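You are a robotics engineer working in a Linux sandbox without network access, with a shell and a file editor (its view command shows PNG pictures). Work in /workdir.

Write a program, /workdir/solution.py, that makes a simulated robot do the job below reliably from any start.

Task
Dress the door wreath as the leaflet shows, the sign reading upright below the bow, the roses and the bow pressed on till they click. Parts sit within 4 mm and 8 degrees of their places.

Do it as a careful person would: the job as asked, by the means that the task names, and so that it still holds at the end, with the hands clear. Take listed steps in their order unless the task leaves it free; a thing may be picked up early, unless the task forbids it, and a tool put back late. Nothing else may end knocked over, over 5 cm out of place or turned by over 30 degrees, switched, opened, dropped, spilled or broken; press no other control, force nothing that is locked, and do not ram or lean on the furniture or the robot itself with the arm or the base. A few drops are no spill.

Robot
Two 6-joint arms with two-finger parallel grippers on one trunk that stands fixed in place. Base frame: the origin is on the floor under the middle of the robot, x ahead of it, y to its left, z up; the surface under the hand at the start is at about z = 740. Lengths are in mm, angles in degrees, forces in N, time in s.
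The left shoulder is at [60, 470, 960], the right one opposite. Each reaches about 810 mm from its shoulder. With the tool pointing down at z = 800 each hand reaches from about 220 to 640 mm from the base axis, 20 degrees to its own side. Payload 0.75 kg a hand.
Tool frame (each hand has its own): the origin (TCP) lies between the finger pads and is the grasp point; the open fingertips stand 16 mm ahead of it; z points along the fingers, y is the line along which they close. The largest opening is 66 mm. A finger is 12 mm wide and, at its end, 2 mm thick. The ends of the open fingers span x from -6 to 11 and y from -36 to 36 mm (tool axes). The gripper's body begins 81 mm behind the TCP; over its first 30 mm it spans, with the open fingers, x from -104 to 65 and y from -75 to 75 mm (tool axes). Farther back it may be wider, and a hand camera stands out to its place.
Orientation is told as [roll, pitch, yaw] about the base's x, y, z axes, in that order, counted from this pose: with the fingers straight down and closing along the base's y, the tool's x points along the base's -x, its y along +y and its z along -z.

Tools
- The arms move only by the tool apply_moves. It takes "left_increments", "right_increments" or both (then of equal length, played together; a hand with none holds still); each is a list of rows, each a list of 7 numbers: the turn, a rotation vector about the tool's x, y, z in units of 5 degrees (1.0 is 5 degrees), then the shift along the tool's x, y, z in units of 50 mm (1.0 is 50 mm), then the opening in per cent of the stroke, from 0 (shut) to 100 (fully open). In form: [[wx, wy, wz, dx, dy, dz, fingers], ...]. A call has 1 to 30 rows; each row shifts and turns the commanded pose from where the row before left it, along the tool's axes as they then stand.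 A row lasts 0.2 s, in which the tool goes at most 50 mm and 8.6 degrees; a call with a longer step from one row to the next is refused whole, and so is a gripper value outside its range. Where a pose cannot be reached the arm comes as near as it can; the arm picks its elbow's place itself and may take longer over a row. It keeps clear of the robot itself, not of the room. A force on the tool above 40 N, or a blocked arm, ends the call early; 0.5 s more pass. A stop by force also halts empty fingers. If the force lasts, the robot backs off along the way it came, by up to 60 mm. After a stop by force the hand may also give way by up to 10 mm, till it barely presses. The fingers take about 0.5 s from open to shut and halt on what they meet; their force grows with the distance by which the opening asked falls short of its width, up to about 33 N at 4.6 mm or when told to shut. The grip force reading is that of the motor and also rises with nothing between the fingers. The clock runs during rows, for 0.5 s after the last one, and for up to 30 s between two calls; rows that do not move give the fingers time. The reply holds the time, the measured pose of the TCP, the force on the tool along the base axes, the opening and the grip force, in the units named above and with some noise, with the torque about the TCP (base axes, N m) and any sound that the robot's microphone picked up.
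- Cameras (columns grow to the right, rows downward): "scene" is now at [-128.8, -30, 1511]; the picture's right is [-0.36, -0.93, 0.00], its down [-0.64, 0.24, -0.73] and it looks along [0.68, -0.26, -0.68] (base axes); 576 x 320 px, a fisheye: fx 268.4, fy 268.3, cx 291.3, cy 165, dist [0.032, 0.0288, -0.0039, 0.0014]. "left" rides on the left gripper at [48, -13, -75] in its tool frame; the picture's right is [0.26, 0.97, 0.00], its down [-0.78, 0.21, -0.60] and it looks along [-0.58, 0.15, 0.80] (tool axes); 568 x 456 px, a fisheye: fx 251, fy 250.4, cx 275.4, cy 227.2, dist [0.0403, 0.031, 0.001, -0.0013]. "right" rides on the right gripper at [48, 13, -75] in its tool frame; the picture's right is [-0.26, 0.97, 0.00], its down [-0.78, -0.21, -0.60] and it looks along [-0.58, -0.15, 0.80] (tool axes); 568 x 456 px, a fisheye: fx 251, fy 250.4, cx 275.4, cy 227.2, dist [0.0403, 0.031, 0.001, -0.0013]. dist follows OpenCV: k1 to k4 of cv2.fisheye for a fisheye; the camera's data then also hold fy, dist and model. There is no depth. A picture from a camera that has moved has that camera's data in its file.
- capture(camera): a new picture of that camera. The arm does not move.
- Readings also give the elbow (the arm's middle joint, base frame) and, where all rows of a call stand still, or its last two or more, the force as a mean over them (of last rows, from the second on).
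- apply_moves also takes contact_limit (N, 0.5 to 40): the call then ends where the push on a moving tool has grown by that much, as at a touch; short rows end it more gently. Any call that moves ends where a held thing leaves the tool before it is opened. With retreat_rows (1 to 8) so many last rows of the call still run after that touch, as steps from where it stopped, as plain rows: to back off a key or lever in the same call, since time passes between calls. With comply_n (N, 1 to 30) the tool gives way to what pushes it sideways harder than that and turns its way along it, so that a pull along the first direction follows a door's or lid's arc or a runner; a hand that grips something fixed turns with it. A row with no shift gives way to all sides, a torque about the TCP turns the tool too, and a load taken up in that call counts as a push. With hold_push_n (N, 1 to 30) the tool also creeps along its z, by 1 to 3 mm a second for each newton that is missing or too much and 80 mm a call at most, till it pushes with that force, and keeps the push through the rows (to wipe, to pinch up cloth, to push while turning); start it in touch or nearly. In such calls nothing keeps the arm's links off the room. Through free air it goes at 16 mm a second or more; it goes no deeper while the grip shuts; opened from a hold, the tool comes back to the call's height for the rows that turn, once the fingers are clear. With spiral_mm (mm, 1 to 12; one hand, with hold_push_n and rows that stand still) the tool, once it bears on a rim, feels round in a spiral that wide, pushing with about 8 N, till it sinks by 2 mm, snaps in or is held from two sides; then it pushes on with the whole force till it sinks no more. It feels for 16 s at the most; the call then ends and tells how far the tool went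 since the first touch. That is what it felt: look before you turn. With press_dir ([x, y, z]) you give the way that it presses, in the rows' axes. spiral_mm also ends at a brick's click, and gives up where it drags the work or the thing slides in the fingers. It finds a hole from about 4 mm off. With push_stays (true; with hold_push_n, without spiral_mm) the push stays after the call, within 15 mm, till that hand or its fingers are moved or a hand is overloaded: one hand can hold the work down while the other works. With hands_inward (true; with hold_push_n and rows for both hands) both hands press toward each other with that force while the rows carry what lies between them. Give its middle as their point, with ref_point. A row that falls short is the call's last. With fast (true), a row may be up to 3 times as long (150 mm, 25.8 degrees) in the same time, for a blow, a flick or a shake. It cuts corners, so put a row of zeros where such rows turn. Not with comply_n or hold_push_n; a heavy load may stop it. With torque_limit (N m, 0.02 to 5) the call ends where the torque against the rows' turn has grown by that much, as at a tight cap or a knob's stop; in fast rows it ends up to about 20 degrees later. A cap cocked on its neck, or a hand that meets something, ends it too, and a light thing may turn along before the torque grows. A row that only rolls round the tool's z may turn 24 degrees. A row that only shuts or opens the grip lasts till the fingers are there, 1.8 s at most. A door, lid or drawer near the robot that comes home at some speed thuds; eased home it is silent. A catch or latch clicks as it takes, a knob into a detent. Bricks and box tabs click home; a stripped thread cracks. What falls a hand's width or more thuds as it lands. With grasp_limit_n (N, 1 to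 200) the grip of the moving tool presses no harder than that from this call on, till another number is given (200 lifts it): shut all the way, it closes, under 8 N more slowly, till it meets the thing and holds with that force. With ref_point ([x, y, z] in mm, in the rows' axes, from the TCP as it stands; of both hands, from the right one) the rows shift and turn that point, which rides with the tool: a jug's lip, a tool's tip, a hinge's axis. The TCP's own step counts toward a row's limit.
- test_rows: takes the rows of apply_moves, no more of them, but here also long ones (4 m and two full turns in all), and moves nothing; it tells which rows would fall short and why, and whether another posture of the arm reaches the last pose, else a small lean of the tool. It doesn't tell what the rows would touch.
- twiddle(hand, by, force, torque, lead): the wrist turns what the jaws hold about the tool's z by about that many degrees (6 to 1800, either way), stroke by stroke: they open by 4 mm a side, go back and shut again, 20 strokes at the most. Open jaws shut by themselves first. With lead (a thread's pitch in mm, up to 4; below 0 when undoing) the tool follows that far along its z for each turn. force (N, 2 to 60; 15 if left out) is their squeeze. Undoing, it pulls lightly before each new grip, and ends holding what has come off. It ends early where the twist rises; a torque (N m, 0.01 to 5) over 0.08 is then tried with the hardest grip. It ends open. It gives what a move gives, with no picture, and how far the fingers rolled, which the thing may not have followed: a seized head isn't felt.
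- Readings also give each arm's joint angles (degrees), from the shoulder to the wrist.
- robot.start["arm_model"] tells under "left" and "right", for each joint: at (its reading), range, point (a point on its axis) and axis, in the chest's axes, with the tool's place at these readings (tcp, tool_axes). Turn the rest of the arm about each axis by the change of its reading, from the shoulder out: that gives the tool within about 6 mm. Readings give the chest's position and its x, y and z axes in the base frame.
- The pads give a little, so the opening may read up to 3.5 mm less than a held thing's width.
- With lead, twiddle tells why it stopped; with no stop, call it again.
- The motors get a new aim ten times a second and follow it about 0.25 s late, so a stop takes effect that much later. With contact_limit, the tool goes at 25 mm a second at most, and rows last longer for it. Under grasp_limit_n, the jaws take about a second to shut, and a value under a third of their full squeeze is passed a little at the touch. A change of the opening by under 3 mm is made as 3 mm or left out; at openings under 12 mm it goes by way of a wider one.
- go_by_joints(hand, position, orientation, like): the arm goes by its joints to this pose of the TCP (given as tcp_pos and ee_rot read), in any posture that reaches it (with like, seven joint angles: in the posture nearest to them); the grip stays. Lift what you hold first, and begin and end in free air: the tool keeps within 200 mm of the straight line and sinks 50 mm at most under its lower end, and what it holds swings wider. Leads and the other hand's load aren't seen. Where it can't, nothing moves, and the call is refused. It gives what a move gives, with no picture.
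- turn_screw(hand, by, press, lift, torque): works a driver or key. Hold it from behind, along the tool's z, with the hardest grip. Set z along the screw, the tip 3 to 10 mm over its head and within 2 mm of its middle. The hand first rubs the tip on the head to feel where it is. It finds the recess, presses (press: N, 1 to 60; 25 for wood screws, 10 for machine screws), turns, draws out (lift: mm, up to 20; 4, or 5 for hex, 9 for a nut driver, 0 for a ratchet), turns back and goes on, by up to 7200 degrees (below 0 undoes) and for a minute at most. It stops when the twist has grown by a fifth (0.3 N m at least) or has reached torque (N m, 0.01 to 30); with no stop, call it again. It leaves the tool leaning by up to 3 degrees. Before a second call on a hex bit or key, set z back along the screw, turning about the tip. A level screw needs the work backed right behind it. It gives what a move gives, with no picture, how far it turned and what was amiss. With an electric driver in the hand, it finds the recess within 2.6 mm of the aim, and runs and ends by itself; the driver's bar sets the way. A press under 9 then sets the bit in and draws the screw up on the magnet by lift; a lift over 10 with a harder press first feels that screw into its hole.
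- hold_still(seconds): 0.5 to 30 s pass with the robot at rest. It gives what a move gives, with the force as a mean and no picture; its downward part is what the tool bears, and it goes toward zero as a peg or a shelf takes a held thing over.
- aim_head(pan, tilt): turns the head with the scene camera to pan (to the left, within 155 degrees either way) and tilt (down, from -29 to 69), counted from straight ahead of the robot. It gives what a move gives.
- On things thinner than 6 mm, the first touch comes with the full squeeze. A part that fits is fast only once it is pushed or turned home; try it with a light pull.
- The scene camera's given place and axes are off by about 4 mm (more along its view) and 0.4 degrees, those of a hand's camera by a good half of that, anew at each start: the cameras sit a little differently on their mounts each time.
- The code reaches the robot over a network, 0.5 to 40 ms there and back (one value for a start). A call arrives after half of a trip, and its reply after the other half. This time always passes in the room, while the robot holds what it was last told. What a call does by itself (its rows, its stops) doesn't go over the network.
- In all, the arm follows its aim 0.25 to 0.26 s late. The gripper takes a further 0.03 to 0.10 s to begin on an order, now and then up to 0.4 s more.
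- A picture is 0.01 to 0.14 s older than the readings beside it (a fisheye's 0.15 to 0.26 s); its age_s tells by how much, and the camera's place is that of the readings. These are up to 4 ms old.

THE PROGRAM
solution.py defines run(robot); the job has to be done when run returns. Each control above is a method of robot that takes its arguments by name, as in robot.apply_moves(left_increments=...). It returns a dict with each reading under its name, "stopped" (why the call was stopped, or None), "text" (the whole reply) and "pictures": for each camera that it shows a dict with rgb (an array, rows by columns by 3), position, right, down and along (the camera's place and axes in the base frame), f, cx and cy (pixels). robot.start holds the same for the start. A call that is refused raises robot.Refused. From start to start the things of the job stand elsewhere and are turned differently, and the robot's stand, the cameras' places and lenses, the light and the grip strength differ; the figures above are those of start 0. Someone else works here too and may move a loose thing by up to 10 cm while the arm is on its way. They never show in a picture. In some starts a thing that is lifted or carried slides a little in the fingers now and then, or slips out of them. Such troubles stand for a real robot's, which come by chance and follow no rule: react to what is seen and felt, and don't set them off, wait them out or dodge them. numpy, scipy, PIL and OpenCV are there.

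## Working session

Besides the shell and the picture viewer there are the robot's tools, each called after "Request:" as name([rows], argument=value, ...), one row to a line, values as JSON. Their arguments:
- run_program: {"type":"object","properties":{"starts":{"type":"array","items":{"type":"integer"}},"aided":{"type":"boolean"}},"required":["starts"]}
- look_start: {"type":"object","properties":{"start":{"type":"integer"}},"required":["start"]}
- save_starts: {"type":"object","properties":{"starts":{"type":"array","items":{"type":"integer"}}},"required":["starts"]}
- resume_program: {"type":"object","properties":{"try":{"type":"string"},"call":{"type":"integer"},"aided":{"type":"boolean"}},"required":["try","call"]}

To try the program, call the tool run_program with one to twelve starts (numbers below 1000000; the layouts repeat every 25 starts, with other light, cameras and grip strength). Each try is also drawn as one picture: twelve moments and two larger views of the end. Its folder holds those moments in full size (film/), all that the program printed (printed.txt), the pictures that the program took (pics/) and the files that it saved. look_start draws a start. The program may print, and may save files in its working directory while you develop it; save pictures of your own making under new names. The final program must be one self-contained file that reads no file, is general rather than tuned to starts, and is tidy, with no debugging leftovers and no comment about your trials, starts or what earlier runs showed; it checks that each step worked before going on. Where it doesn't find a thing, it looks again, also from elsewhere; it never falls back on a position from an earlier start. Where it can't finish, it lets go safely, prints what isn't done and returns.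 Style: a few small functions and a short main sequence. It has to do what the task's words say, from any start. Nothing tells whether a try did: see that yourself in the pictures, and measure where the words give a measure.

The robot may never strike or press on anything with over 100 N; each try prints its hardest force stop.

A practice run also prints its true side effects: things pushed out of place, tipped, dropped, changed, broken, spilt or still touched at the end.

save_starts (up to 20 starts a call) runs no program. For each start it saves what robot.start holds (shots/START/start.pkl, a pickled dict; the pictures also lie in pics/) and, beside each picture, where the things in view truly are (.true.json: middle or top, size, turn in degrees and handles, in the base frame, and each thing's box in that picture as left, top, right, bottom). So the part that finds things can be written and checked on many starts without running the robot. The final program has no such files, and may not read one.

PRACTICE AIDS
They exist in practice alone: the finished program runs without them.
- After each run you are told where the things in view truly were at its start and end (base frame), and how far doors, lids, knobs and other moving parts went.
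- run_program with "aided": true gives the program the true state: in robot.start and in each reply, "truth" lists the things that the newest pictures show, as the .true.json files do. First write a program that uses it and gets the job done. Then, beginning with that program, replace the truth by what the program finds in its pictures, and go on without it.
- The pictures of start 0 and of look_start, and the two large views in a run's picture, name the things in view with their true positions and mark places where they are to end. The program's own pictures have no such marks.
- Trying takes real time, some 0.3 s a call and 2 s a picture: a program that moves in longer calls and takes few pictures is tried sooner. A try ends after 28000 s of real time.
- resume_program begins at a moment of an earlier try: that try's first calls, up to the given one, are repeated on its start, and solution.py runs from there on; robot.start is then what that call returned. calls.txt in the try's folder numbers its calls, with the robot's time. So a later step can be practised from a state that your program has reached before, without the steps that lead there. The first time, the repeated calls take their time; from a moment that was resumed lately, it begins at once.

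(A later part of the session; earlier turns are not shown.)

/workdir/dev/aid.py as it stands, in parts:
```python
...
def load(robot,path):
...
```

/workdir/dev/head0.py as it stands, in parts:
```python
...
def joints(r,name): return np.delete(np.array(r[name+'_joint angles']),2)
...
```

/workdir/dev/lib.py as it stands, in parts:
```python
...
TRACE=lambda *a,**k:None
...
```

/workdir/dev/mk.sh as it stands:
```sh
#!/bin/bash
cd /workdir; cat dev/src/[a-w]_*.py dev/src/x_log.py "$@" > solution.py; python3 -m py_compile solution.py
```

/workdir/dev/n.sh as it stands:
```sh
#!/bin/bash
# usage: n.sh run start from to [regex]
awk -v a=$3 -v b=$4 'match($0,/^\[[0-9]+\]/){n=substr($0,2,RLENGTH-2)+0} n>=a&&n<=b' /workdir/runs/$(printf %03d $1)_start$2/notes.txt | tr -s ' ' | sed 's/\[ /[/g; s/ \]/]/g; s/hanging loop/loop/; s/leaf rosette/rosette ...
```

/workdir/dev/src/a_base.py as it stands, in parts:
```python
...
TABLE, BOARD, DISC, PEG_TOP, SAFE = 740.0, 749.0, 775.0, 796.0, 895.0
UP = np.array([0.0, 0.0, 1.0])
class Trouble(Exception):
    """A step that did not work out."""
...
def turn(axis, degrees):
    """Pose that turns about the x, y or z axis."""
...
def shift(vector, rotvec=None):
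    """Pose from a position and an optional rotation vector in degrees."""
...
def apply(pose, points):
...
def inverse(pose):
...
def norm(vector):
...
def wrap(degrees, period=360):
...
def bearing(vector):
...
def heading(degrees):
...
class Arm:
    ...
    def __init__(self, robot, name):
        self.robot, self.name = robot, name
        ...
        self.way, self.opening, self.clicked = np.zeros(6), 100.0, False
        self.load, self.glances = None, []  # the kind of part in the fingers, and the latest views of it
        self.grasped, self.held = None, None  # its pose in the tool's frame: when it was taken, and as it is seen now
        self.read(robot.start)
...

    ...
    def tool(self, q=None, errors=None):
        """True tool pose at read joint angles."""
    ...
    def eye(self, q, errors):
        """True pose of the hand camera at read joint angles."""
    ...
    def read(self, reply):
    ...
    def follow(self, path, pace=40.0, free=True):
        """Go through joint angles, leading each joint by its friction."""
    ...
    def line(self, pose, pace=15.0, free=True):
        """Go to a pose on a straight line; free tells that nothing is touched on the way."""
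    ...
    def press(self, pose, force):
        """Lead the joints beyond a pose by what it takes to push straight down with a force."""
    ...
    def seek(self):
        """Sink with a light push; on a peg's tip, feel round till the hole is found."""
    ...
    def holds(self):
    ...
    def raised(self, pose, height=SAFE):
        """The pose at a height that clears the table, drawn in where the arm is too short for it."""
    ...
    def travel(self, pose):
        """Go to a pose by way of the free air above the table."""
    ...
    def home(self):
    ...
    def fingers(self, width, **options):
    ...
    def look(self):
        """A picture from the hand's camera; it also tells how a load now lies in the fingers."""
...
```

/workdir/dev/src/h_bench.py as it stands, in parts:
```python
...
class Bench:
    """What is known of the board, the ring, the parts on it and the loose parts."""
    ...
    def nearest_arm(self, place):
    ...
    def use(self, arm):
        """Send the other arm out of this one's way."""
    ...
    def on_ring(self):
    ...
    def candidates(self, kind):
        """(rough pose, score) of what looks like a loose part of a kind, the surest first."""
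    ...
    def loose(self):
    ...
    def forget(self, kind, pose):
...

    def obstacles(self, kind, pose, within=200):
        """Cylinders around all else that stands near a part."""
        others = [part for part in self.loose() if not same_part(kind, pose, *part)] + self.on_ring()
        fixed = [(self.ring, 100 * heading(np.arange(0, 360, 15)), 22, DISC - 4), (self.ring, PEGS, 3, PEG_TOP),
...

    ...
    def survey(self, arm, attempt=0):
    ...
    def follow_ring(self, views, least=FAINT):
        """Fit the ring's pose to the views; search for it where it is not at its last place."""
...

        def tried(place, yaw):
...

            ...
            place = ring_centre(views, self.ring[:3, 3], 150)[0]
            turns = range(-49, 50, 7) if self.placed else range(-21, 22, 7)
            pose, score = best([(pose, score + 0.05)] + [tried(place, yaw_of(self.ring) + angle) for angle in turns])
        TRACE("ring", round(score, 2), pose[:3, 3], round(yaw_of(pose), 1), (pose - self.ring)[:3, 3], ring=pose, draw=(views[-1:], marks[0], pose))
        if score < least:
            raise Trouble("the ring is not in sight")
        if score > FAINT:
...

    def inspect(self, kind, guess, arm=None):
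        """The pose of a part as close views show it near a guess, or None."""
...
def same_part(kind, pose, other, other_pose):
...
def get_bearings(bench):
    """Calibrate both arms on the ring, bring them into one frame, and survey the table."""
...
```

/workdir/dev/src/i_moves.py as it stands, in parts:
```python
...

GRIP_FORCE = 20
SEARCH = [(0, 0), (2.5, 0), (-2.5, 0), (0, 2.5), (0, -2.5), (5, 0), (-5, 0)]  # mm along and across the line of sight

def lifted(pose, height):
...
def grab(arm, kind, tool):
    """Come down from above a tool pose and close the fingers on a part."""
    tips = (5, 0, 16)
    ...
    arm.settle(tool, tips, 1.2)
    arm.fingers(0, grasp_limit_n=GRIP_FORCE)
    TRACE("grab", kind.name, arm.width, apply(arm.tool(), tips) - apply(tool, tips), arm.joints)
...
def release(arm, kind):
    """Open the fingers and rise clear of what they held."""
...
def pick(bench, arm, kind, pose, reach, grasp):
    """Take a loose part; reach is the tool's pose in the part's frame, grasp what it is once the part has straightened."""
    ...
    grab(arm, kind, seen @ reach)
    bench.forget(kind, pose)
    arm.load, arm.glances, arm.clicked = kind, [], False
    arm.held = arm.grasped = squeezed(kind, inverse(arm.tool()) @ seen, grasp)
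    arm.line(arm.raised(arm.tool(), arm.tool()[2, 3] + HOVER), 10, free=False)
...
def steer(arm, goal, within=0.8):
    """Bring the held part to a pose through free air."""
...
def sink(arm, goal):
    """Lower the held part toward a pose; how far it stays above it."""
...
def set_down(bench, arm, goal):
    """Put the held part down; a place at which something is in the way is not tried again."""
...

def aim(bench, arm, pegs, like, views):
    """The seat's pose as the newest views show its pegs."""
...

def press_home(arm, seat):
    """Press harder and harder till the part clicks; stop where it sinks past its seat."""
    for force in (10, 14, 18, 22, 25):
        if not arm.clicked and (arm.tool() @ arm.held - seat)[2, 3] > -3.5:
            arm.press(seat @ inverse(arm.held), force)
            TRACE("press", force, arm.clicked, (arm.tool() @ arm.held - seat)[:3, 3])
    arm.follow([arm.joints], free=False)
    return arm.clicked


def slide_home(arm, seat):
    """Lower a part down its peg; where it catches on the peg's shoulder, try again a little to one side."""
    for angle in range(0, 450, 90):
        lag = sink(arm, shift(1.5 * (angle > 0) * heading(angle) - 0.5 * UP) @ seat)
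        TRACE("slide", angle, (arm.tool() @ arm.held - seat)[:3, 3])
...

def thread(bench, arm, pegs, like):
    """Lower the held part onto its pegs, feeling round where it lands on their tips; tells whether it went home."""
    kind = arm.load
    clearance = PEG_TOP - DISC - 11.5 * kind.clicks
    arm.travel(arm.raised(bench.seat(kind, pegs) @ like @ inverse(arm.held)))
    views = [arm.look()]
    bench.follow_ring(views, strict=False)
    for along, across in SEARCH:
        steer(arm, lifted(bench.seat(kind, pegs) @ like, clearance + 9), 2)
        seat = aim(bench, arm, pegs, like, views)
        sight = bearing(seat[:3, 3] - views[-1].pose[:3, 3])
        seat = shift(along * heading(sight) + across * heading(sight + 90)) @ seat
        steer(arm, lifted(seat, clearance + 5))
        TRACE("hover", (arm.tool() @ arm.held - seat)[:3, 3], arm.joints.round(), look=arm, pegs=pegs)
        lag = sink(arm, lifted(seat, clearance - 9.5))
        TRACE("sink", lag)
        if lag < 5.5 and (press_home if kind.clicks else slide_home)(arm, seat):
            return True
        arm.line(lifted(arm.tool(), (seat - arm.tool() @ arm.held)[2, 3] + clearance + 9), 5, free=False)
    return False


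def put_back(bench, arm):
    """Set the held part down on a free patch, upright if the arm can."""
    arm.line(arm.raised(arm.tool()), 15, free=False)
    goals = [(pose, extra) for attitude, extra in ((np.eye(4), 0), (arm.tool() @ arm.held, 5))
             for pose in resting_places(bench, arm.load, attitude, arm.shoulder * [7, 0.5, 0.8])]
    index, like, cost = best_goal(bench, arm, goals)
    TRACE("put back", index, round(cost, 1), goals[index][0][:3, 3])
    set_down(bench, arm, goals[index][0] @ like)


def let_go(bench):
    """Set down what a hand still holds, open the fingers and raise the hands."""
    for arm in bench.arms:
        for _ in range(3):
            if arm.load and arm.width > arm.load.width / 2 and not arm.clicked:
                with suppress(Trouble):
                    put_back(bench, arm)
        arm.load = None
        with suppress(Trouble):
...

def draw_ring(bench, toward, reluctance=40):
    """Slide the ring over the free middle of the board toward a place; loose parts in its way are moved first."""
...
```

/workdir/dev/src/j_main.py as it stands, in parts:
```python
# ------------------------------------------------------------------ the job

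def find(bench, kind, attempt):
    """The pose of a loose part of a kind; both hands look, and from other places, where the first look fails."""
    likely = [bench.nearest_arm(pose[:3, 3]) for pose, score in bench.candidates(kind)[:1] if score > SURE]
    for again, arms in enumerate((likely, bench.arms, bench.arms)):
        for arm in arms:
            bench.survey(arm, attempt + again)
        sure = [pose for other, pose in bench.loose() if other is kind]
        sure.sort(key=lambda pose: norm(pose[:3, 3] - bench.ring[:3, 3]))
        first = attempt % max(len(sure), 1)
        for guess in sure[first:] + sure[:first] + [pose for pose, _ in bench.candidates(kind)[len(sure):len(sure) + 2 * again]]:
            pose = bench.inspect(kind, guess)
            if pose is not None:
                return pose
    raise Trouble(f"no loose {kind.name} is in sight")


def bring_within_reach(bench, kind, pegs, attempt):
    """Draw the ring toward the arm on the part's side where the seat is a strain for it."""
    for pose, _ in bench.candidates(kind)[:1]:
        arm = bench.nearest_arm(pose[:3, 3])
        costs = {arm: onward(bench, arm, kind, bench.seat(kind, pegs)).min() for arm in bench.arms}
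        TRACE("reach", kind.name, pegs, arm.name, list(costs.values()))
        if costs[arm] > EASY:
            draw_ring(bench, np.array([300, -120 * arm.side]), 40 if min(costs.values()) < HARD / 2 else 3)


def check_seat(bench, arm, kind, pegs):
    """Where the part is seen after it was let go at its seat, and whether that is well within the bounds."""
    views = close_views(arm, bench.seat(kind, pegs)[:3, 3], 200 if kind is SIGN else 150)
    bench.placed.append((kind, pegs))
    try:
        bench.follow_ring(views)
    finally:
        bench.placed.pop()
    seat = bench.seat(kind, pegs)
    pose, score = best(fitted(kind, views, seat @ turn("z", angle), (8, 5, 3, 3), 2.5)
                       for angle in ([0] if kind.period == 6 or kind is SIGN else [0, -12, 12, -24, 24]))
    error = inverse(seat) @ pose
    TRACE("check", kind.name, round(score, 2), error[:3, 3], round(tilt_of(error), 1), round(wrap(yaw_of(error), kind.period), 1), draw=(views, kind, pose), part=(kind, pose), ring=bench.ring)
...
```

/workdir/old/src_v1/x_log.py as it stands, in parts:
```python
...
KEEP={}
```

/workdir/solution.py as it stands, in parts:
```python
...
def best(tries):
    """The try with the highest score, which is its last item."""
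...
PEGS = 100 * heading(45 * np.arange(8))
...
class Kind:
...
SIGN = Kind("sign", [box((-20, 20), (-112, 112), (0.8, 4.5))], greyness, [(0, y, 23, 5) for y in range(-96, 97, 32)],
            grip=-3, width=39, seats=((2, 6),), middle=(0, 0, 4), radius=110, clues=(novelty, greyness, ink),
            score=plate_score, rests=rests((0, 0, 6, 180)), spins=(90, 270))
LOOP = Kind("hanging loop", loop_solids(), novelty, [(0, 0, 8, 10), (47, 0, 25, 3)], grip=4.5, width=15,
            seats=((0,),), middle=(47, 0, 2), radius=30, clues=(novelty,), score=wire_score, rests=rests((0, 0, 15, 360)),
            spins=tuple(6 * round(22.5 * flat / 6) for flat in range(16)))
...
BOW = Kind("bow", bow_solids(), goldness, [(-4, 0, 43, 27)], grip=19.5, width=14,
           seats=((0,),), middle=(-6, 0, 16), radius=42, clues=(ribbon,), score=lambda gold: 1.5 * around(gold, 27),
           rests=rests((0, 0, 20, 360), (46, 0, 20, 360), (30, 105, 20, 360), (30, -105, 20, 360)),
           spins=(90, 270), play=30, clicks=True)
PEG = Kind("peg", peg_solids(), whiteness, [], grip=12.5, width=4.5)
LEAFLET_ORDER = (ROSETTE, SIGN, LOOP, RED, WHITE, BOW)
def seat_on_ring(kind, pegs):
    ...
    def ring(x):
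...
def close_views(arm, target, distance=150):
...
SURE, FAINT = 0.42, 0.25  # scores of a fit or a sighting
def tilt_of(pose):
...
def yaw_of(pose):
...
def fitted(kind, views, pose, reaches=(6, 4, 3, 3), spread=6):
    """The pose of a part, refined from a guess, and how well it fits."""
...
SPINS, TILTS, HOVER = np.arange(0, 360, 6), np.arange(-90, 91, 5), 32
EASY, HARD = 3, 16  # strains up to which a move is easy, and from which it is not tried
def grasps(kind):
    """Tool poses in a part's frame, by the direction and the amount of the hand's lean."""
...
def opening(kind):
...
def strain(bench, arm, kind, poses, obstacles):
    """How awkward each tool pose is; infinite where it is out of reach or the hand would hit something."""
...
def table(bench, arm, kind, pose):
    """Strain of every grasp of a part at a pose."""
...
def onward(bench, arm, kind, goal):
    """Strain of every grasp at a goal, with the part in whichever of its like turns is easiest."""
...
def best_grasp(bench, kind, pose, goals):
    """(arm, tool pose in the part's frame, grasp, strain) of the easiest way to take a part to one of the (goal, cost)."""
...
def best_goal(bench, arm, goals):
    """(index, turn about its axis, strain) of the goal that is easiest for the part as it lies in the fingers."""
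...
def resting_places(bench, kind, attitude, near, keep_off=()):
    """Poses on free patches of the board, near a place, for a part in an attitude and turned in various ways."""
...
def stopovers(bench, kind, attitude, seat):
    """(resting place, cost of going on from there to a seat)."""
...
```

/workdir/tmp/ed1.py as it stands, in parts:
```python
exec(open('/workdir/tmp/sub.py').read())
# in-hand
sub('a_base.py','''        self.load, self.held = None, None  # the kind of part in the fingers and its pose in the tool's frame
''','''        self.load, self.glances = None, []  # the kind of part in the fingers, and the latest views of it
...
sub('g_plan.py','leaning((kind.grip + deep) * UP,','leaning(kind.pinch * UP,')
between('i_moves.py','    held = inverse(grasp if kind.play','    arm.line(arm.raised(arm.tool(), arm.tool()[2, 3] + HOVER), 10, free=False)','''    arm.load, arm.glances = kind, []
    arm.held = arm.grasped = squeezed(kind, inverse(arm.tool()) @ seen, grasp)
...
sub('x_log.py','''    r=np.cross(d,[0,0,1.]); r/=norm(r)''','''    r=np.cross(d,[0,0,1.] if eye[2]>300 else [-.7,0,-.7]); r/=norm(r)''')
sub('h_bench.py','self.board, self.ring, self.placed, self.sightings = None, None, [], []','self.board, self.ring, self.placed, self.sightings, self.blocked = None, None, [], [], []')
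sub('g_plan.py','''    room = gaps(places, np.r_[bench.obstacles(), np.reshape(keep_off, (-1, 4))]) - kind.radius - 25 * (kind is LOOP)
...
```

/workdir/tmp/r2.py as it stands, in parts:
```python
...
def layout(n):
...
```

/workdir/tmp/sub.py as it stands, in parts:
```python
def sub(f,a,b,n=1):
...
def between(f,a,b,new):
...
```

```bash
cd /workdir; W=170 dev/n.sh 24 3 870 1010 "hover|sink|slide|aim|in_hand|grab" | head -50; W=150 dev/n.sh 24 0 550 600 "hover|sink|slide"; W=150 dev/n.sh 24 12 630 680 "hover|sink|slide"
```

```text
[875] grab sign 39.1 [-0.4 0.3 1.4] [12.9 21.1 125.1 27.5 34.4 -99.8]
[878] in_hand sign 0.77 [0 -0.4 0] [-0.1 -0.1 0.3] #112
[882] in_hand sign 0.76 [0.4 -0.4 0.5] [0 -0.2 0.4] #113
[886] in_hand sign 0.78 [0.9 -0.4 0.8] [0 -0.2 0.4] #115
[886] aim 0.47 [-0.1 0.1 0.3] ringerr [-6.8 1.2] -0.1 parterr [-7.5 1.5 1.3] T 1 yaw 0 #116
[889] hover [0.4 0.1 25.9] [38 45 68 9 56 -36] TRUE [1 -1 25] tilt 0 yaw 0
[890] sink 1.79
[891] slide 0 [2.5 -2.2 10.8]
[893] slide 90 [1.6 -1.8 10]
[895] slide 180 [0.8 -2 9.7]
[897] slide 270 [2.5 -4.2 9.3]
[899] slide 360 [2 -2.6 9]
[904] in_hand sign 0.77 [1.1 -0.4 0.7] [-0.1 -0.2 0.5] #117
[904] aim 0.34 [0 -0.1 0.2] ringerr [-9.8 3] -0.2 parterr [-7.3 1.4 -1.3] T 0 yaw 0 #118
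[907] hover [0.3 -0.7 26.2] [38 46 66 9 56 -35] TRUE [-1 -1 28] tilt 0 yaw 0
[908] sink 1.68
[909] slide 0 [0.7 -0.4 8]
[911] slide 90 [-0.4 0.7 8]
[913] slide 180 [-0.7 -0.1 7.7]
[915] slide 270 [2.9 -1.9 7.7]
[917] slide 360 [1 -0.9 7.3]
[922] in_hand sign 0.75 [0.6 -0.4 -0.4] [-0 -0.1 0.5] #119
[922] aim 0.45 [2.7 -2.3 -0.2] ringerr [-7.1 1.8] 0.2 parterr [-7.4 1.5 -1.7] T 0 yaw -1 #120
[932] hover [-0.5 -0.7 27.1] [38 45 67 9 56 -35] TRUE [-2 2 28] tilt 0 yaw 0
[933] sink 1.77
[934] slide 0 [0.1 -2.5 8.5]
[936] slide 90 [-0.5 -0 8]
[938] slide 180 [-0.9 -0.6 7.7]
[940] slide 270 [0.1 -1.3 7.9]
[942] slide 360 [0.4 -0.7 7]
[947] in_hand sign 0.75 [-0.1 -0.4 -1.6] [-0.2 -0.2 0.4] #121
[947] aim 0.31 [-0 -0.3 0] ringerr [-5.1 -2.6] 0.3 parterr [-6.4 0.4 -1.6] T 0 yaw 0 #122
[952] hover [0.6 -0 26.1] [38 47 65 9 57 -35] TRUE [4 -1 28] tilt 0 yaw 0
[953] sink 6.14
[958] in_hand sign 0.78 [-0.2 -0.3 -2.5] [-0.2 -0.2 0.4] #123
[958] aim 0.43 [-1.2 3.4 -0.1] ringerr [-7.3 1.9] -0.0 parterr [-6.5 0.3 -1.3] T 0 yaw -1 #124
[961] hover [-0.3 0 25.2] [38 45 68 9 55 -35] TRUE [-3 0 26] tilt 0 yaw 0
[962] sink 2.64
[963] slide 0 [2.4 -1.4 9.3]
[965] slide 90 [1.5 2.2 8.8]
[967] slide 180 [3.3 1.2 8.8]
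[969] slide 270 [5 -0.3 8.8]
[971] slide 360 [5.1 -0.6 9]
[977] in_hand sign 0.79 [-0.2 -0.3 -3.2] [-0.2 -0 0.3] #125
[977] aim 0.43 [1.2 -0.2 0] ringerr [-7.1 1.6] -0.0 parterr [-6.3 -0.3 0.1] T 1 yaw 0 #126
[983] hover [-0.2 -0.3 26.9] [38 47 65 10 57 -36] TRUE [2 -3 28] tilt 0 yaw 0
[984] sink 0.55
[985] slide 0 [1.6 -0.4 9.1]
[987] slide 90 [0.4 1.6 8.6]
[989] slide 180 [1.4 -0.1 8.1]
[571] hover [-0.2 -0.6 26] [49 52 59 25 47 -53] TRUE [0 0 26] tilt 0 yaw 1
[572] sink 0.92
[573] slide 0 [3.2 -2.3 10.3]
[575] slide 90 [1.1 1.1 5]
[577] slide 180 [-0 -1.3 4.5]
[579] slide 270 [0 -0.8 2]
[655] hover [-0.4 -0.3 25] [46 50 62 22 50 -51] TRUE [1 0 25] tilt 0 yaw 0
[656] sink 3.47
[657] slide 0 [0.2 -0.4 4.9]
[659] slide 90 [1.3 0.1 4.7]
[661] slide 180 [0.2 -0.6 3.8]
```

```bash
cd /workdir; cat tmp/drift.py; python3 - <<'E'
import pickle
for s in (0,5):
    L=pickle.load(open(f'runs/024_start{s}/log.pkl','rb')); last=None
    for i,(n,kw,r) in enumerate(L):
        for t in r.get('truth',[]) if n=='capture' else []:
            if 'loop' in t['name']:
                k=(t['tilt'],t['foot_top_z'][0],t['foot_top_z'][1])
                if k!=last: print(s,i,t['centre'],t['yaw'],k)
                last=k
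E
```

```text
import pickle,sys,glob,numpy as np
def wrap(d,p=360): return (d+p/2)%p-p/2
for d in sorted(glob.glob(f'/workdir/runs/{int(sys.argv[1]):03d}_start*')):
    L=pickle.load(open(d+'/log.pkl','rb')); last={}; out={}
    for n,(name,kw,r) in enumerate(L,1):
        T=r.get('truth') if name=='capture' else None
        if not T: continue
        R=[t for t in T if 'vine' in t['name']]
        if not R: continue
        R=R[0]
        for t in T:
            v=np.array(t['centre'][:2])-R['centre'][:2]
            if t['name'] in('hanging loop','leaf rosette','gold bow','welcome sign') and 760<t['foot_top_z'][0]<791 and np.hypot(*v)<145:
                peg=round((np.degrees(np.arctan2(v[1],v[0]))-R['yaw']-90)/45)%8 if 'sign' not in t['name'] else 0
                key=t['name'].split()[1][:3]+str(peg); val=(round(wrap(t['yaw']-R['yaw'],72 if 'ros' in key else 360)),t['tilt'])
                if key not in last or abs(val[0]-last[key][0])>1 or abs(val[1]-last[key][1])>2: last[key]=val; out.setdefault(key,[]).append(f'{n}:{val[0]}'+(f'/t{val[1]}' if val[1]>1 else ''))
    print(d.split('start')[1],'; '.join(k+' '+' '.join(v) for k,v in out.items()))
0 4 [612.0, -270.0, 754.0] -90.0 (1, 748.0, 760.0)
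0 645 [612.0, -269.0, 783.0] -91.0 (1, 776.0, 789.0)
0 649 [556.0, -45.0, 876.0] -88.0 (1, 870.0, 883.0)
0 654 [555.0, -46.0, 810.0] -88.0 (1, 804.0, 816.0)
0 656 [556.0, -46.0, 808.0] -88.0 (1, 801.0, 814.0)
0 668 [556.0, -44.0, 777.0] -87.0 (9, 765.0, 788.0)
0 765 [555.0, -45.0, 777.0] -87.0 (8, 765.0, 788.0)
0 849 [555.0, -45.0, 777.0] -88.0 (8, 766.0, 788.0)
0 1137 [552.0, -47.0, 777.0] -88.0 (9, 765.0, 788.0)
0 1288 [552.0, -46.0, 777.0] -89.0 (8, 766.0, 788.0)
0 1843 [550.0, -44.0, 779.0] -87.0 (2, 772.0, 787.0)
5 4 [609.0, -132.0, 754.0] -71.0 (1, 748.0, 760.0)
5 772 [611.0, -132.0, 785.0] -71.0 (1, 779.0, 792.0)
5 776 [555.0, 6.0, 878.0] -97.0 (2, 871.0, 885.0)
5 781 [557.0, 6.0, 810.0] -97.0 (2, 803.0, 817.0)
5 787 [557.0, 5.0, 805.0] -97.0 (2, 798.0, 812.0)
5 799 [556.0, 4.0, 777.0] -100.0 (10, 764.0, 790.0)
5 1265 [557.0, 4.0, 777.0] -103.0 (9, 764.0, 790.0)
5 1345 [556.0, 4.0, 777.0] -103.0 (9, 764.0, 789.0)
5 1514 [557.0, 4.0, 778.0] -104.0 (7, 766.0, 789.0)
5 1538 [556.0, 4.0, 777.0] -104.0 (7, 766.0, 788.0)
5 1555 [556.0, 4.0, 777.0] -103.0 (8, 766.0, 788.0)
5 1575 [556.0, 3.0, 777.0] -102.0 (9, 764.0, 790.0)
5 1593 [554.0, 1.0, 777.0] -103.0 (7, 766.0, 789.0)
5 1682 [554.0, 1.0, 777.0] -103.0 (8, 766.0, 789.0)
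5 1689 [554.0, 2.0, 777.0] -103.0 (8, 766.0, 788.0)
5 1730 [555.0, 2.0, 778.0] -104.0 (7, 766.0, 789.0)
5 1825 [555.0, 2.0, 779.0] -103.0 (2, 772.0, 787.0)
```

```bash
cd /workdir; cat > tmp/ed27.py <<'E'
exec(open('/workdir/tmp/sub.py').read())
sub('i_moves.py','GRIP_FORCE = 20\nSEARCH = [(0, 0), (2.5, 0), (-2.5, 0), (0, 2.5), (0, -2.5), (5, 0), (-5, 0)]','SEARCH = [(0, 0), (2.5, 0), (-2.5, 0), (0, 2.5), (0, -2.5)]')
sub('i_moves.py','grasp_limit_n=GRIP_FORCE','grasp_limit_n=20 if kind in (SIGN, PEG) else 40')
sub('i_moves.py','''    bench.forget(kind, pose)
    arm.load, arm.glances, arm.clicked = kind, [], False
''','''    bench.take(kind, pose)
    arm.load, arm.origin, arm.glances, arm.clicked = kind, seen, [], False
''')
sub('a_base.py','''        self.load, self.glances = None, []  # the kind of part in the fingers, and the latest views of it
''','''        self.load, self.origin, self.glances = None, None, []  # the kind of part held, where it lay, the latest views of it
''')
between('i_moves.py','def aim(','def slide_home','''def press_home(arm, seat):
    """Feel for the hole, then press harder and harder till the part clicks; stop where it has missed its peg."""
    arm.seek()
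    found = arm.tool()
    TRACE("seek", arm.clicked, (arm.tool() @ arm.held - seat)[:3, 3])
    for force in (13, 18, 23, 28):
        if not arm.clicked and -6 - force / 10 < (arm.tool() @ arm.held - seat)[2, 3] < 6.5:
            arm.press(found, force)
            TRACE("press", force, arm.clicked, (arm.tool() @ arm.held - seat)[:3, 3])
    arm.follow([arm.joints], free=False)
    return arm.clicked


''')
between('i_moves.py','def thread(','def draw_ring','''def thread(bench, arm, pegs, like):
    """Lower the held part onto its pegs; where it misses them, aim anew and a little to one side."""
    kind = arm.load
    tips = PEG_TOP - DISC - 11.5 * kind.clicks
    for along, across in SEARCH[:3 if kind.clicks else None]:
        arm.travel(arm.raised(bench.seat(kind, pegs) @ like @ inverse(arm.held)))
        views = [arm.look()]
        bench.follow_ring(views, 0)
        steer(arm, lifted(bench.seat(kind, pegs) @ like, tips + 9), 2)
        views.append(arm.look())
        bench.follow_ring(views, FAINT / 2)
        seat = bench.seat(kind, pegs) @ like
        sight = bearing(seat[:3, 3] - views[-1].pose[:3, 3])
        seat = shift(along * heading(sight) + across * heading(sight + 90)) @ seat
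        steer(arm, lifted(seat, tips + 5))
        TRACE("hover", (arm.tool() @ arm.held - seat)[:3, 3], arm.joints.round(), look=arm, pegs=pegs)
        lag = sink(arm, lifted(seat, tips - 9.5 * (not kind.clicks)))
        TRACE("sink", lag)
        if press_home(arm, seat) if kind.clicks else lag < 5.5 and slide_home(arm, seat):
            return
        arm.line(lifted(arm.tool(), (seat - arm.tool() @ arm.held)[2, 3] + tips + 9), 5, free=False)
    raise Trouble(f"the {kind.name} would not go onto its peg")


def put_back(bench, arm):
    """Set the held part down on a free patch, upright if the arm can, or else where it came from."""
    arm.line(arm.raised(arm.tool()), 15, free=False)
    goals = [(arm.origin, 8)] + [(pose, extra) for attitude, extra in ((np.eye(4), 0), (arm.tool() @ arm.held, 5))
                                 for pose in resting_places(bench, arm.load, attitude, arm.shoulder * [7, 0.5, 0.8], 4)]
    index, like, cost = best_goal(bench, arm, goals)
    TRACE("put back", index, round(cost, 1), goals[index][0][:3, 3])
    set_down(bench, arm, goals[index][0] @ like)


def let_go(bench):
    """Set down what a hand still holds, open the fingers and raise the hands."""
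    for arm in bench.arms:
        for _ in range(3):
            if arm.holds() and not arm.clicked:
                with suppress(Trouble):
                    put_back(bench, arm)
        arm.load = None
        with suppress(Trouble):
            arm.fingers(min(arm.width + 20, 66))
            arm.travel(arm.raised(arm.tool()))


def carry(bench, kind, pose, goal_lists):
    """Pick a part up for one of the (goal, cost); later lists of them count only while the earlier ones are a strain.

    The arm, the index of the goal that suits the part as it lies in the fingers, the goal, and the part's turn there."""
    goals, cost = [], np.inf
    for more in filter(None, goal_lists):
        goals += more
        arm, reach, grasp, cost = best_grasp(bench, kind, pose, goals)
        TRACE("plan", kind.name, len(goals), arm and arm.name, round(cost, 1))
        if cost < FAIR:
            break
    if cost == np.inf:
        raise Trouble(f"the {kind.name} is out of reach")
    pick(bench, arm, kind, pose, reach, grasp)
    index, like, cost = best_goal(bench, arm, goals)
    TRACE("goal", index, round(cost, 1))
    if cost == np.inf:
        raise Trouble(f"the {kind.name} lies badly in the fingers")
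    return arm, index, goals[index][0], like


def move_aside(bench, kind, guess, keep_off):
    pose = bench.inspect(kind, guess)
    if pose is not None:
        near = bench.nearest_arm(pose[:3, 3]).shoulder * [7, 0.5, 0.8]
        places = ([(goal, 0) for goal in resting_places(bench, kind, attitude, near, 4, keep_off)] for attitude in (np.eye(4), pose))
        arm, _, goal, like = carry(bench, kind, pose, places)
        set_down(bench, arm, goal @ like)


def take_hold(bench, kind, local, step=(0, 0, 0)):
    """Close the fingers on something with a pose in the ring's frame, in a way that also suits it a step further on."""
    pose, moved = bench.ring @ local, copy(bench)
    moved.ring = shift(step) @ bench.ring
    costs = [table(bench, arm, kind, pose) + table(moved, arm, kind, shift(step) @ pose) for arm in bench.arms]
    which, spin, tilt = np.unravel_index(np.argmin(costs), np.shape(costs))
    TRACE("take hold", kind.name, step, which, np.min(costs))
    if np.min(costs) > 2 * HARD:
        raise Trouble(f"the {kind.name} on the ring is out of reach")
    arm, grasp = bench.use(bench.arms[which]), local @ grasps(kind)[spin, tilt]
    arm.fingers(opening(kind))
    arm.travel(arm.raised(bench.ring @ grasp))
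    bench.follow_ring([arm.look()])
    arm.line(lifted(bench.ring @ grasp, HOVER))
    grab(arm, kind, bench.ring @ grasp)
    return arm


def twist(bench, kind, pegs, angle):
    """Turn a part on its peg back by the angle that it is off."""
    arm = take_hold(bench, kind, seat_on_ring(kind, pegs) @ turn("z", angle))
    seat = bench.seat(kind, pegs)
    arm.line(seat @ turn("z", -angle) @ inverse(seat) @ arm.tool(), 5, free=False)
    release(arm, kind)


def pull(bench, peg, step):
    """Slide the ring by one of its pegs, or by the rose on it."""
    rose = [(kind, seat_on_ring(kind, pegs)) for kind, pegs in bench.placed if kind.clicks and peg in pegs]
    kind, local = rose[0] if rose else (PEG, shift(PEGS[peg]))
    arm = take_hold(bench, kind, local, step)
    arm.line(shift(step) @ arm.tool(), 6, free=False)
    bench.ring = shift(step) @ bench.ring
    release(arm, kind)
    bench.follow_ring(close_views(arm, bench.ring[:3, 3], 230))


''')
sub('h_bench.py','''    def obstacles(''','''    def take(self, kind, pose):
        """A part has been picked up, from the table or off the ring."""
        self.forget(kind, pose)
        self.placed = [entry for entry, part in zip(self.placed, self.on_ring()) if not same_part(kind, pose, *part)]

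    def obstacles(''')
sub('h_bench.py','others = [part for part in self.loose() if not same_part(kind, pose, *part)] + self.on_ring()','others = [part for part in self.loose() + self.on_ring() if not same_part(kind, pose, *part)]')
sub('h_bench.py','''            turns = range(-49, 50, 7) if self.placed else range(-21, 22, 7)
            pose, score = best([(pose, score + 0.05)] + [tried(place, yaw_of(self.ring) + angle) for angle in turns])
''','''            turns = range(-49, 50, 7) if self.placed else range(-21, 22, 7)
            tries = [(pose, score)] + [tried(place, yaw_of(self.ring) + angle) for angle in turns]
            pose, score = max(tries, key=lambda found: found[1] - norm((found[0] - self.ring)[:2, 3]) / 2000
                              - abs(wrap(yaw_of(found[0]) - yaw_of(self.ring))) / 400)
''')
open('/workdir/dev/src/j_main.py','w').write('''# ------------------------------------------------------------------ the job

def choices(bench, kind, pegs, attempt):
    """Rough poses of the loose parts of a kind; the nearest to the seat comes first, and another on each new attempt."""
    poses = [pose for other, pose in bench.loose() if other is kind]
    poses.sort(key=lambda pose: norm((pose - bench.seat(kind, pegs))[:3, 3]))
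    first = attempt % max(len(poses), 1)
    return poses[first:] + poses[:first]


def find(bench, kind, pegs, attempt):
    """The pose of a loose part of a kind; both hands look, and from other places, where the first look fails."""
    likely = [bench.nearest_arm(pose[:3, 3]) for pose in choices(bench, kind, pegs, attempt)[:1]]
    for again, arms in enumerate((likely, bench.arms, bench.arms)):
        for arm in arms:
            bench.survey(arm, attempt + again)
        sure = choices(bench, kind, pegs, attempt)
        for guess in sure + [pose for pose, _ in bench.candidates(kind)[len(sure):len(sure) + 2 * again]]:
            pose = bench.inspect(kind, guess)
            if pose is not None:
                return pose
    raise Trouble(f"no loose {kind.name} is in sight")


def bring_within_reach(bench, kind, pegs, attempt):
    """Draw the ring toward the arm on the part's side where the seat is a strain for it."""
    for pose in choices(bench, kind, pegs, attempt)[:1]:
        arm = bench.nearest_arm(pose[:3, 3])
        costs = {arm: onward(bench, arm, kind, bench.seat(kind, pegs)).min() for arm in bench.arms}
        TRACE("reach", kind.name, pegs, arm.name, list(costs.values()))
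        if costs[arm] > EASY:
            try:
                draw_ring(bench, np.array([300, -120 * arm.side]), 40 if min(costs.values()) < FAIR else 3)
            except Trouble as trouble:
                TRACE("TROUBLE", trouble)
                let_go(bench)


def deliver(bench, kind, pegs, pose):
    """Take a part to its seat, by way of resting places where one grasp does not do."""
    for _ in range(4):
        seat = bench.seat(kind, pegs)
        goal_lists = chain([[(seat, 0)]], (stopovers(bench, kind, attitude, pose, seat) for attitude in (np.eye(4), pose)))
        arm, index, goal, like = carry(bench, kind, pose, goal_lists)
        if index == 0:
            try:
                thread(bench, arm, pegs, like)
            finally:
                bench.placed += [(kind, pegs)] * arm.clicked
            bench.placed += [(kind, pegs)] * (not arm.clicked)
            return release(arm, kind)
        set_down(bench, arm, goal @ like)
        pose = bench.inspect(kind, goal @ like)
        if pose is None:
            break
    raise Trouble(f"the {kind.name} did not get to its peg")


def seen_at_seat(bench, kind, pegs):
    """The pose of a part that was put on the ring, as close views show it; the other hand looks where one fails."""
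    place = bench.seat(kind, pegs)[:3, 3]
    for arm in sorted(bench.arms, key=lambda arm: norm(arm.tool()[:3, 3] - place)):
        views = close_views(bench.use(arm), bench.seat(kind, pegs)[:3, 3], 200 if kind is SIGN else 150)
        bench.follow_ring(views, 0)
        seat = bench.seat(kind, pegs)
        pose, score = best(fitted(kind, views, seat @ turn("z", angle), (8, 5, 3, 3), 2.5)
                           for angle in ([0] if kind.period == 6 or kind is SIGN else [0, -12, 12, -24, 24]))
        TRACE("check", kind.name, round(score, 2), (inverse(seat) @ pose)[:3, 3], round(tilt_of(pose), 1), round(wrap(yaw_of(inverse(seat) @ pose), kind.period), 1), draw=(views, kind, pose), part=(kind, pose), ring=bench.ring)
        if score > FAINT:
            return pose
    bench.placed.remove((kind, pegs))
    raise Trouble(f"the {kind.name} is not seen at its place")


def true_up(bench, kind, pegs):
    """Check a part on the ring; put it on anew where it is not down on its peg, and turn it where it is askew."""
    for _ in range(4):
        pose = seen_at_seat(bench, kind, pegs)
        error = inverse(bench.seat(kind, pegs)) @ pose
        angle = wrap(yaw_of(error), kind.period)
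        if not kind.clicks and (norm(apply(error, 5 * UP) - 5 * UP) > 4 or tilt_of(error) > (15 if kind is LOOP else 7)):
            deliver(bench, kind, pegs, pose)
        elif abs(angle) > (5.5 if kind.clicks else 3.5):
            twist(bench, kind, pegs, angle)
        else:
            return
    raise Trouble(f"the {kind.name} does not lie as it should")


def mount(bench, kind, pegs):
    """Fill one seat or check it, starting anew after whatever goes wrong; tells whether that worked."""
    for attempt in range(8):
        try:
            if (kind, pegs) not in bench.placed:
                bring_within_reach(bench, kind, pegs, attempt)
                deliver(bench, kind, pegs, find(bench, kind, pegs, attempt))
            true_up(bench, kind, pegs)
            return True
        except Trouble as trouble:
            TRACE("TROUBLE", trouble)
            let_go(bench)
    return False


def main(robot):
    bench = Bench(robot)
    KEEP["bench"] = bench
    get_bearings(bench)
    try:
        draw_ring(bench, np.array([330, 0]))
    except Trouble as trouble:
        TRACE("TROUBLE", trouble)
        let_go(bench)
    for kind in LEAFLET_ORDER:
        for pegs in kind.seats:
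            for other, _ in [entry for entry in bench.placed if entry[1] == pegs]:
                mount(bench, other, pegs)
            if not mount(bench, kind, pegs):
                print("not done:", kind.name, pegs)
    for arm in bench.arms:
        arm.home()
    print("done")


''')
E
python3 tmp/ed27.py; dev/mk.sh; python3 -m pyflakes solution.py 2>&1 | head; cat dev/lib.py
```

```text
python3.13: No module named pyflakes
import sys, glob, pickle, time
sys.path.insert(0,'/workdir/dev')
for f in sorted(glob.glob('/workdir/dev/src/[a-w]_*.py')): exec(compile(open(f).read(),f,'exec'))
TRACE=lambda *a,**k:None
from view import sheet
from truths import truth as truth0
np.set_printoptions(precision=2,suppress=True,linewidth=220)
class Rb:
    def __init__(s,start): s.start=start
def shot(n): return pickle.load(open(f'/workdir/shots/{n}/start.pkl','rb'))
def rgb(v): return (np.clip(v.colour,0,1)*255).astype(np.uint8)
def crop(view,c,half,solids=(),n=300,gamma=1,solids2=()):
    eye=view.pose[:3,3]; d=np.asarray(c,float)-eye; D=norm(d); d/=D
    r=np.cross(d,[0,0,1.]); r/=norm(r); u=np.cross(r,d); a=np.linspace(-half,half,n)
    uv=view.project(c+a[None,:,None]*r-a[:,None,None]*u).astype(np.float32)
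    im=cv2.remap(rgb(view),uv,None,cv2.INTER_CUBIC)
    if gamma!=1: im=(255*(im/255.)**gamma).astype(np.uint8)
    for S,col in((solids,(0,255,255)),(solids2,(255,0,255))):
      if len(S):
        P,N,_=outline(view.project,S,3.0); ok=sample(view.clear,view.project(P))[0]>.9; Q=P-eye; Q=Q*(D/(Q@d))[:,None]
        for x,y,o in zip(Q@r,Q@u,ok): cv2.circle(im,(int(round((x+half)/(2*half)*(n-1))),int(round((half-y)/(2*half)*(n-1)))),1 if o else 0,col,-1)
    return im
def mkview(im,pose,focus,centre,dist,hand=None):
    v=View(dict(rgb=im,f=focus[0],fy=focus[1],cx=centre[0],cy=centre[1],dist=list(dist),position=pose[:3,3],right=pose[:3,0],down=pose[:3,1],along=pose[:3,2]))
    if hand is not None: v.name,v.tool=hand[:2]; v.hide(v.tool,finger_solids(hand[2]),6)
    return v
def data(n,tag='020'):
    o=pickle.load(open(f'/workdir/runs/{tag}_start{n}/views.pkl','rb'))
    return dict(scene=mkview(*o['scene'][0]),truth=o['scene'][1],survey=[mkview(*p) for p,_ in o['survey']],close=[(t,[mkview(*p) for p,_ in V],[x for _,x in V]) for t,V in o['close']])
def runlog(tag): return pickle.load(open(glob.glob(f'/workdir/runs/{tag}')[0]+'/log.pkl','rb'))
def u8(x): return (np.clip(x,0,1)*255).astype(np.uint8)
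KN={'red rose head':RED,'white rose head':WHITE,'leaf rosette':ROSETTE,'gold bow':BOW,'hanging loop':LOOP,'welcome sign':SIGN}
def tpose(t):
    k=KN[t['name']]; off={BOW:[12,0,0],LOOP:[-31.5,0,0],ROSETTE:[0,4.2,0]}.get(k,[0,0,0]); z=t['foot_top_z'][0]
    if k is LOOP and z in(748,739): z+=1
    return shift([*t['centre'][:2],z])@turn('z',t['yaw']+90)@shift(off)
def data2(n,tag='021'):
    o=pickle.load(open(f'/workdir/runs/{tag}_start{n}/views.pkl','rb'))
    T={}
    for a,V in o['survey'].items():
        for p,tr in V:
            for t in tr: T[t['name'],tuple(t['centre'])]=t
    return dict(scene=mkview(*o['scene'][0]),truth=list(T.values()),survey={a:[mkview(*p) for p,_ in V] for a,V in o['survey'].items()},close=[(t,V) for t,V in o['close']],cal=o['cal'],start=o['start'])
def tboard(n):
    b=[t for t in truth0(n%25) if 'board' in t['name']][0]; return shift(b['centre'])@turn('z',b['yaw']+90)
import json, os
class Replay:
    """Views of a finished run by call number (as in notes.txt)."""
    def __init__(s,run,start):
        s.d=glob.glob(f'/workdir/runs/{run:03d}_start{start}')[0]; s.L=pickle.load(open(s.d+'/log.pkl','rb'))
        F=sorted((f for f in glob.glob(s.d+'/pics/*.png') if '/000_' not in f),key=lambda f:int(os.path.basename(f).split('_')[0]))
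        s.files=dict(zip(s.caps(1,99999),F))
        s.arms={a:Arm(Rb(shot(0)),a) for a in('left','right')}
        if os.path.exists(s.d+'/cal.pkl'):
            for a,(e,b,m) in pickle.load(open(s.d+'/cal.pkl','rb')).items(): s.arms[a].errors,s.arms[a].base,s.arms[a].mount=e,b,m
        else:
            for h in pickle.load(open(s.d+'/hand.pkl','rb')): s.arms[h['hand'][0][0][5][0]].errors=h['errors']
            for a,arm in s.arms.items():
                n=[n for n in s.caps(1,200) if s.L[n-1][1]['camera']==a][0]; arm.read(s.L[n-2][2]); arm.mount=inverse(arm.forward(arm.joints))@camera_pose(s.pic(n,a))
    def pic(s,n,a):
        f=s.files[n][:-4]; p=json.load(open(f+'.json')); p['rgb']=cv2.imread(f+'.png')[...,::-1]; return p
    def caps(s,a,b): return [n for n in range(a,min(b,len(s.L))+1) if s.L[n-1][0]=='capture']
    def view(s,n):
        a=s.L[n-1][1]['camera']
        if a=='scene': return View(s.pic(n,a))
        s.arms[a].read(s.L[n-2][2]); return View(s.pic(n,a),s.arms[a])
    def truth(s,n): return s.L[n-1][2].get('truth',[])
    def last(s,n,count=3): return [s.view(c) for c in s.caps(max(1,n-80),n)[-count:]]
```

```bash
cd /workdir; cat > tmp/ed28.py <<'E'
exec(open('/workdir/tmp/sub.py').read())
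sub('j_main.py','''            try:
                thread(bench, arm, pegs, like)
            finally:
                bench.placed += [(kind, pegs)] * arm.clicked
            bench.placed += [(kind, pegs)] * (not arm.clicked)
''','''            thread(bench, arm, pegs, like)
            bench.placed.append((kind, pegs))
''')
sub('i_moves.py','''    for force in (13, 18, 23, 28):
        if not arm.clicked and -6 - force / 10 < (arm.tool() @ arm.held - seat)[2, 3] < 6.5:
            arm.press(found, force)
            TRACE("press", force, arm.clicked, (arm.tool() @ arm.held - seat)[:3, 3])
    arm.follow([arm.joints], free=False)
''','''    with suppress(Trouble):
        for force in (13, 18, 23, 28):
            if not arm.clicked and -6 - force / 10 < (arm.tool() @ arm.held - seat)[2, 3] < 6.5:
                arm.press(found, force)
                TRACE("press", force, arm.clicked, (arm.tool() @ arm.held - seat)[:3, 3])
        arm.follow([arm.joints], free=False)
''')
E
python3 tmp/ed28.py; dev/mk.sh; cat > tmp/undef.py <<'E'
import ast,sys,builtins,symtable
src=open(sys.argv[1]).read(); top=symtable.symtable(src,'s','exec'); G={s.get_name() for s in top.get_symbols() if s.is_assigned() or s.is_imported() or s.is_namespace()}|set(dir(builtins)); used=set()
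def walk(t):
    for s in t.get_symbols():
        if s.is_referenced() and (s.is_global() or t is top):
            used.add(s.get_name())
            if s.get_name() not in G: print('undefined',s.get_name(),'in',t.get_name())
    for c in t.get_children(): walk(c)
walk(top); print('unused',sorted(G-used-set(dir(builtins))))
E
python3 tmp/undef.py solution.py; cat > tmp/t27.py <<'E'
exec(open('/workdir/tmp/r2.py').read().split("if __name__")[0])
for n in (2,9,12,15,17,19,20):
    b=layout(n); b.ring[:2,3]=[400,b.board[1,3]]; 
    k,p,_=[s for s in b.sightings if s[0] is BOW][0]; b.sightings=[(k,p,1)]
    b.placed=[(kk,pg) for kk in LEAFLET_ORDER[:-1] for pg in kk.seats]
    seat=b.seat(BOW,(0,)); t=time.time(); goals=[(seat,0)]; r=best_grasp(b,BOW,p,goals); out=[round(r[-1],1)]
    goals+=stopovers(b,BOW,np.eye(4),p,seat); r=best_grasp(b,BOW,p,goals); out+=[len(goals),round(r[-1],1),r[0] and r[0].name]
    print(n,p[:2,3],round(yaw_of(p)),out,round(time.time()-t,1))
E
python3 tmp/t27.py
```

```text
unused ['PEG_NAMES', 'run']
2 [ 712.52 -295.49] 163 [np.float64(16.1), 73, np.float64(11.7), 'right'] 2.2
9 [ 714.36 -336.18] -58 [np.float64(4.1), 73, np.float64(4.1), 'right'] 2.5
12 [ 758.95 -319.05] -5 [np.float64(16.9), 73, np.float64(16.9), 'right'] 2.3
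15 [ 754.88 -235.83] -55 [np.float64(19.0), 73, np.float64(19.0), 'right'] 2.0
17 [ 708.05 -232.31] 23 [inf, 73, np.float64(24.5), 'right'] 2.8
19 [ 694.28 -227.9 ] 20 [np.float64(10.4), 73, np.float64(10.4), 'right'] 2.1
20 [ 748.94 -393.54] -147 [np.float64(7.9), 73, np.float64(7.9), 'right'] 2.0
```

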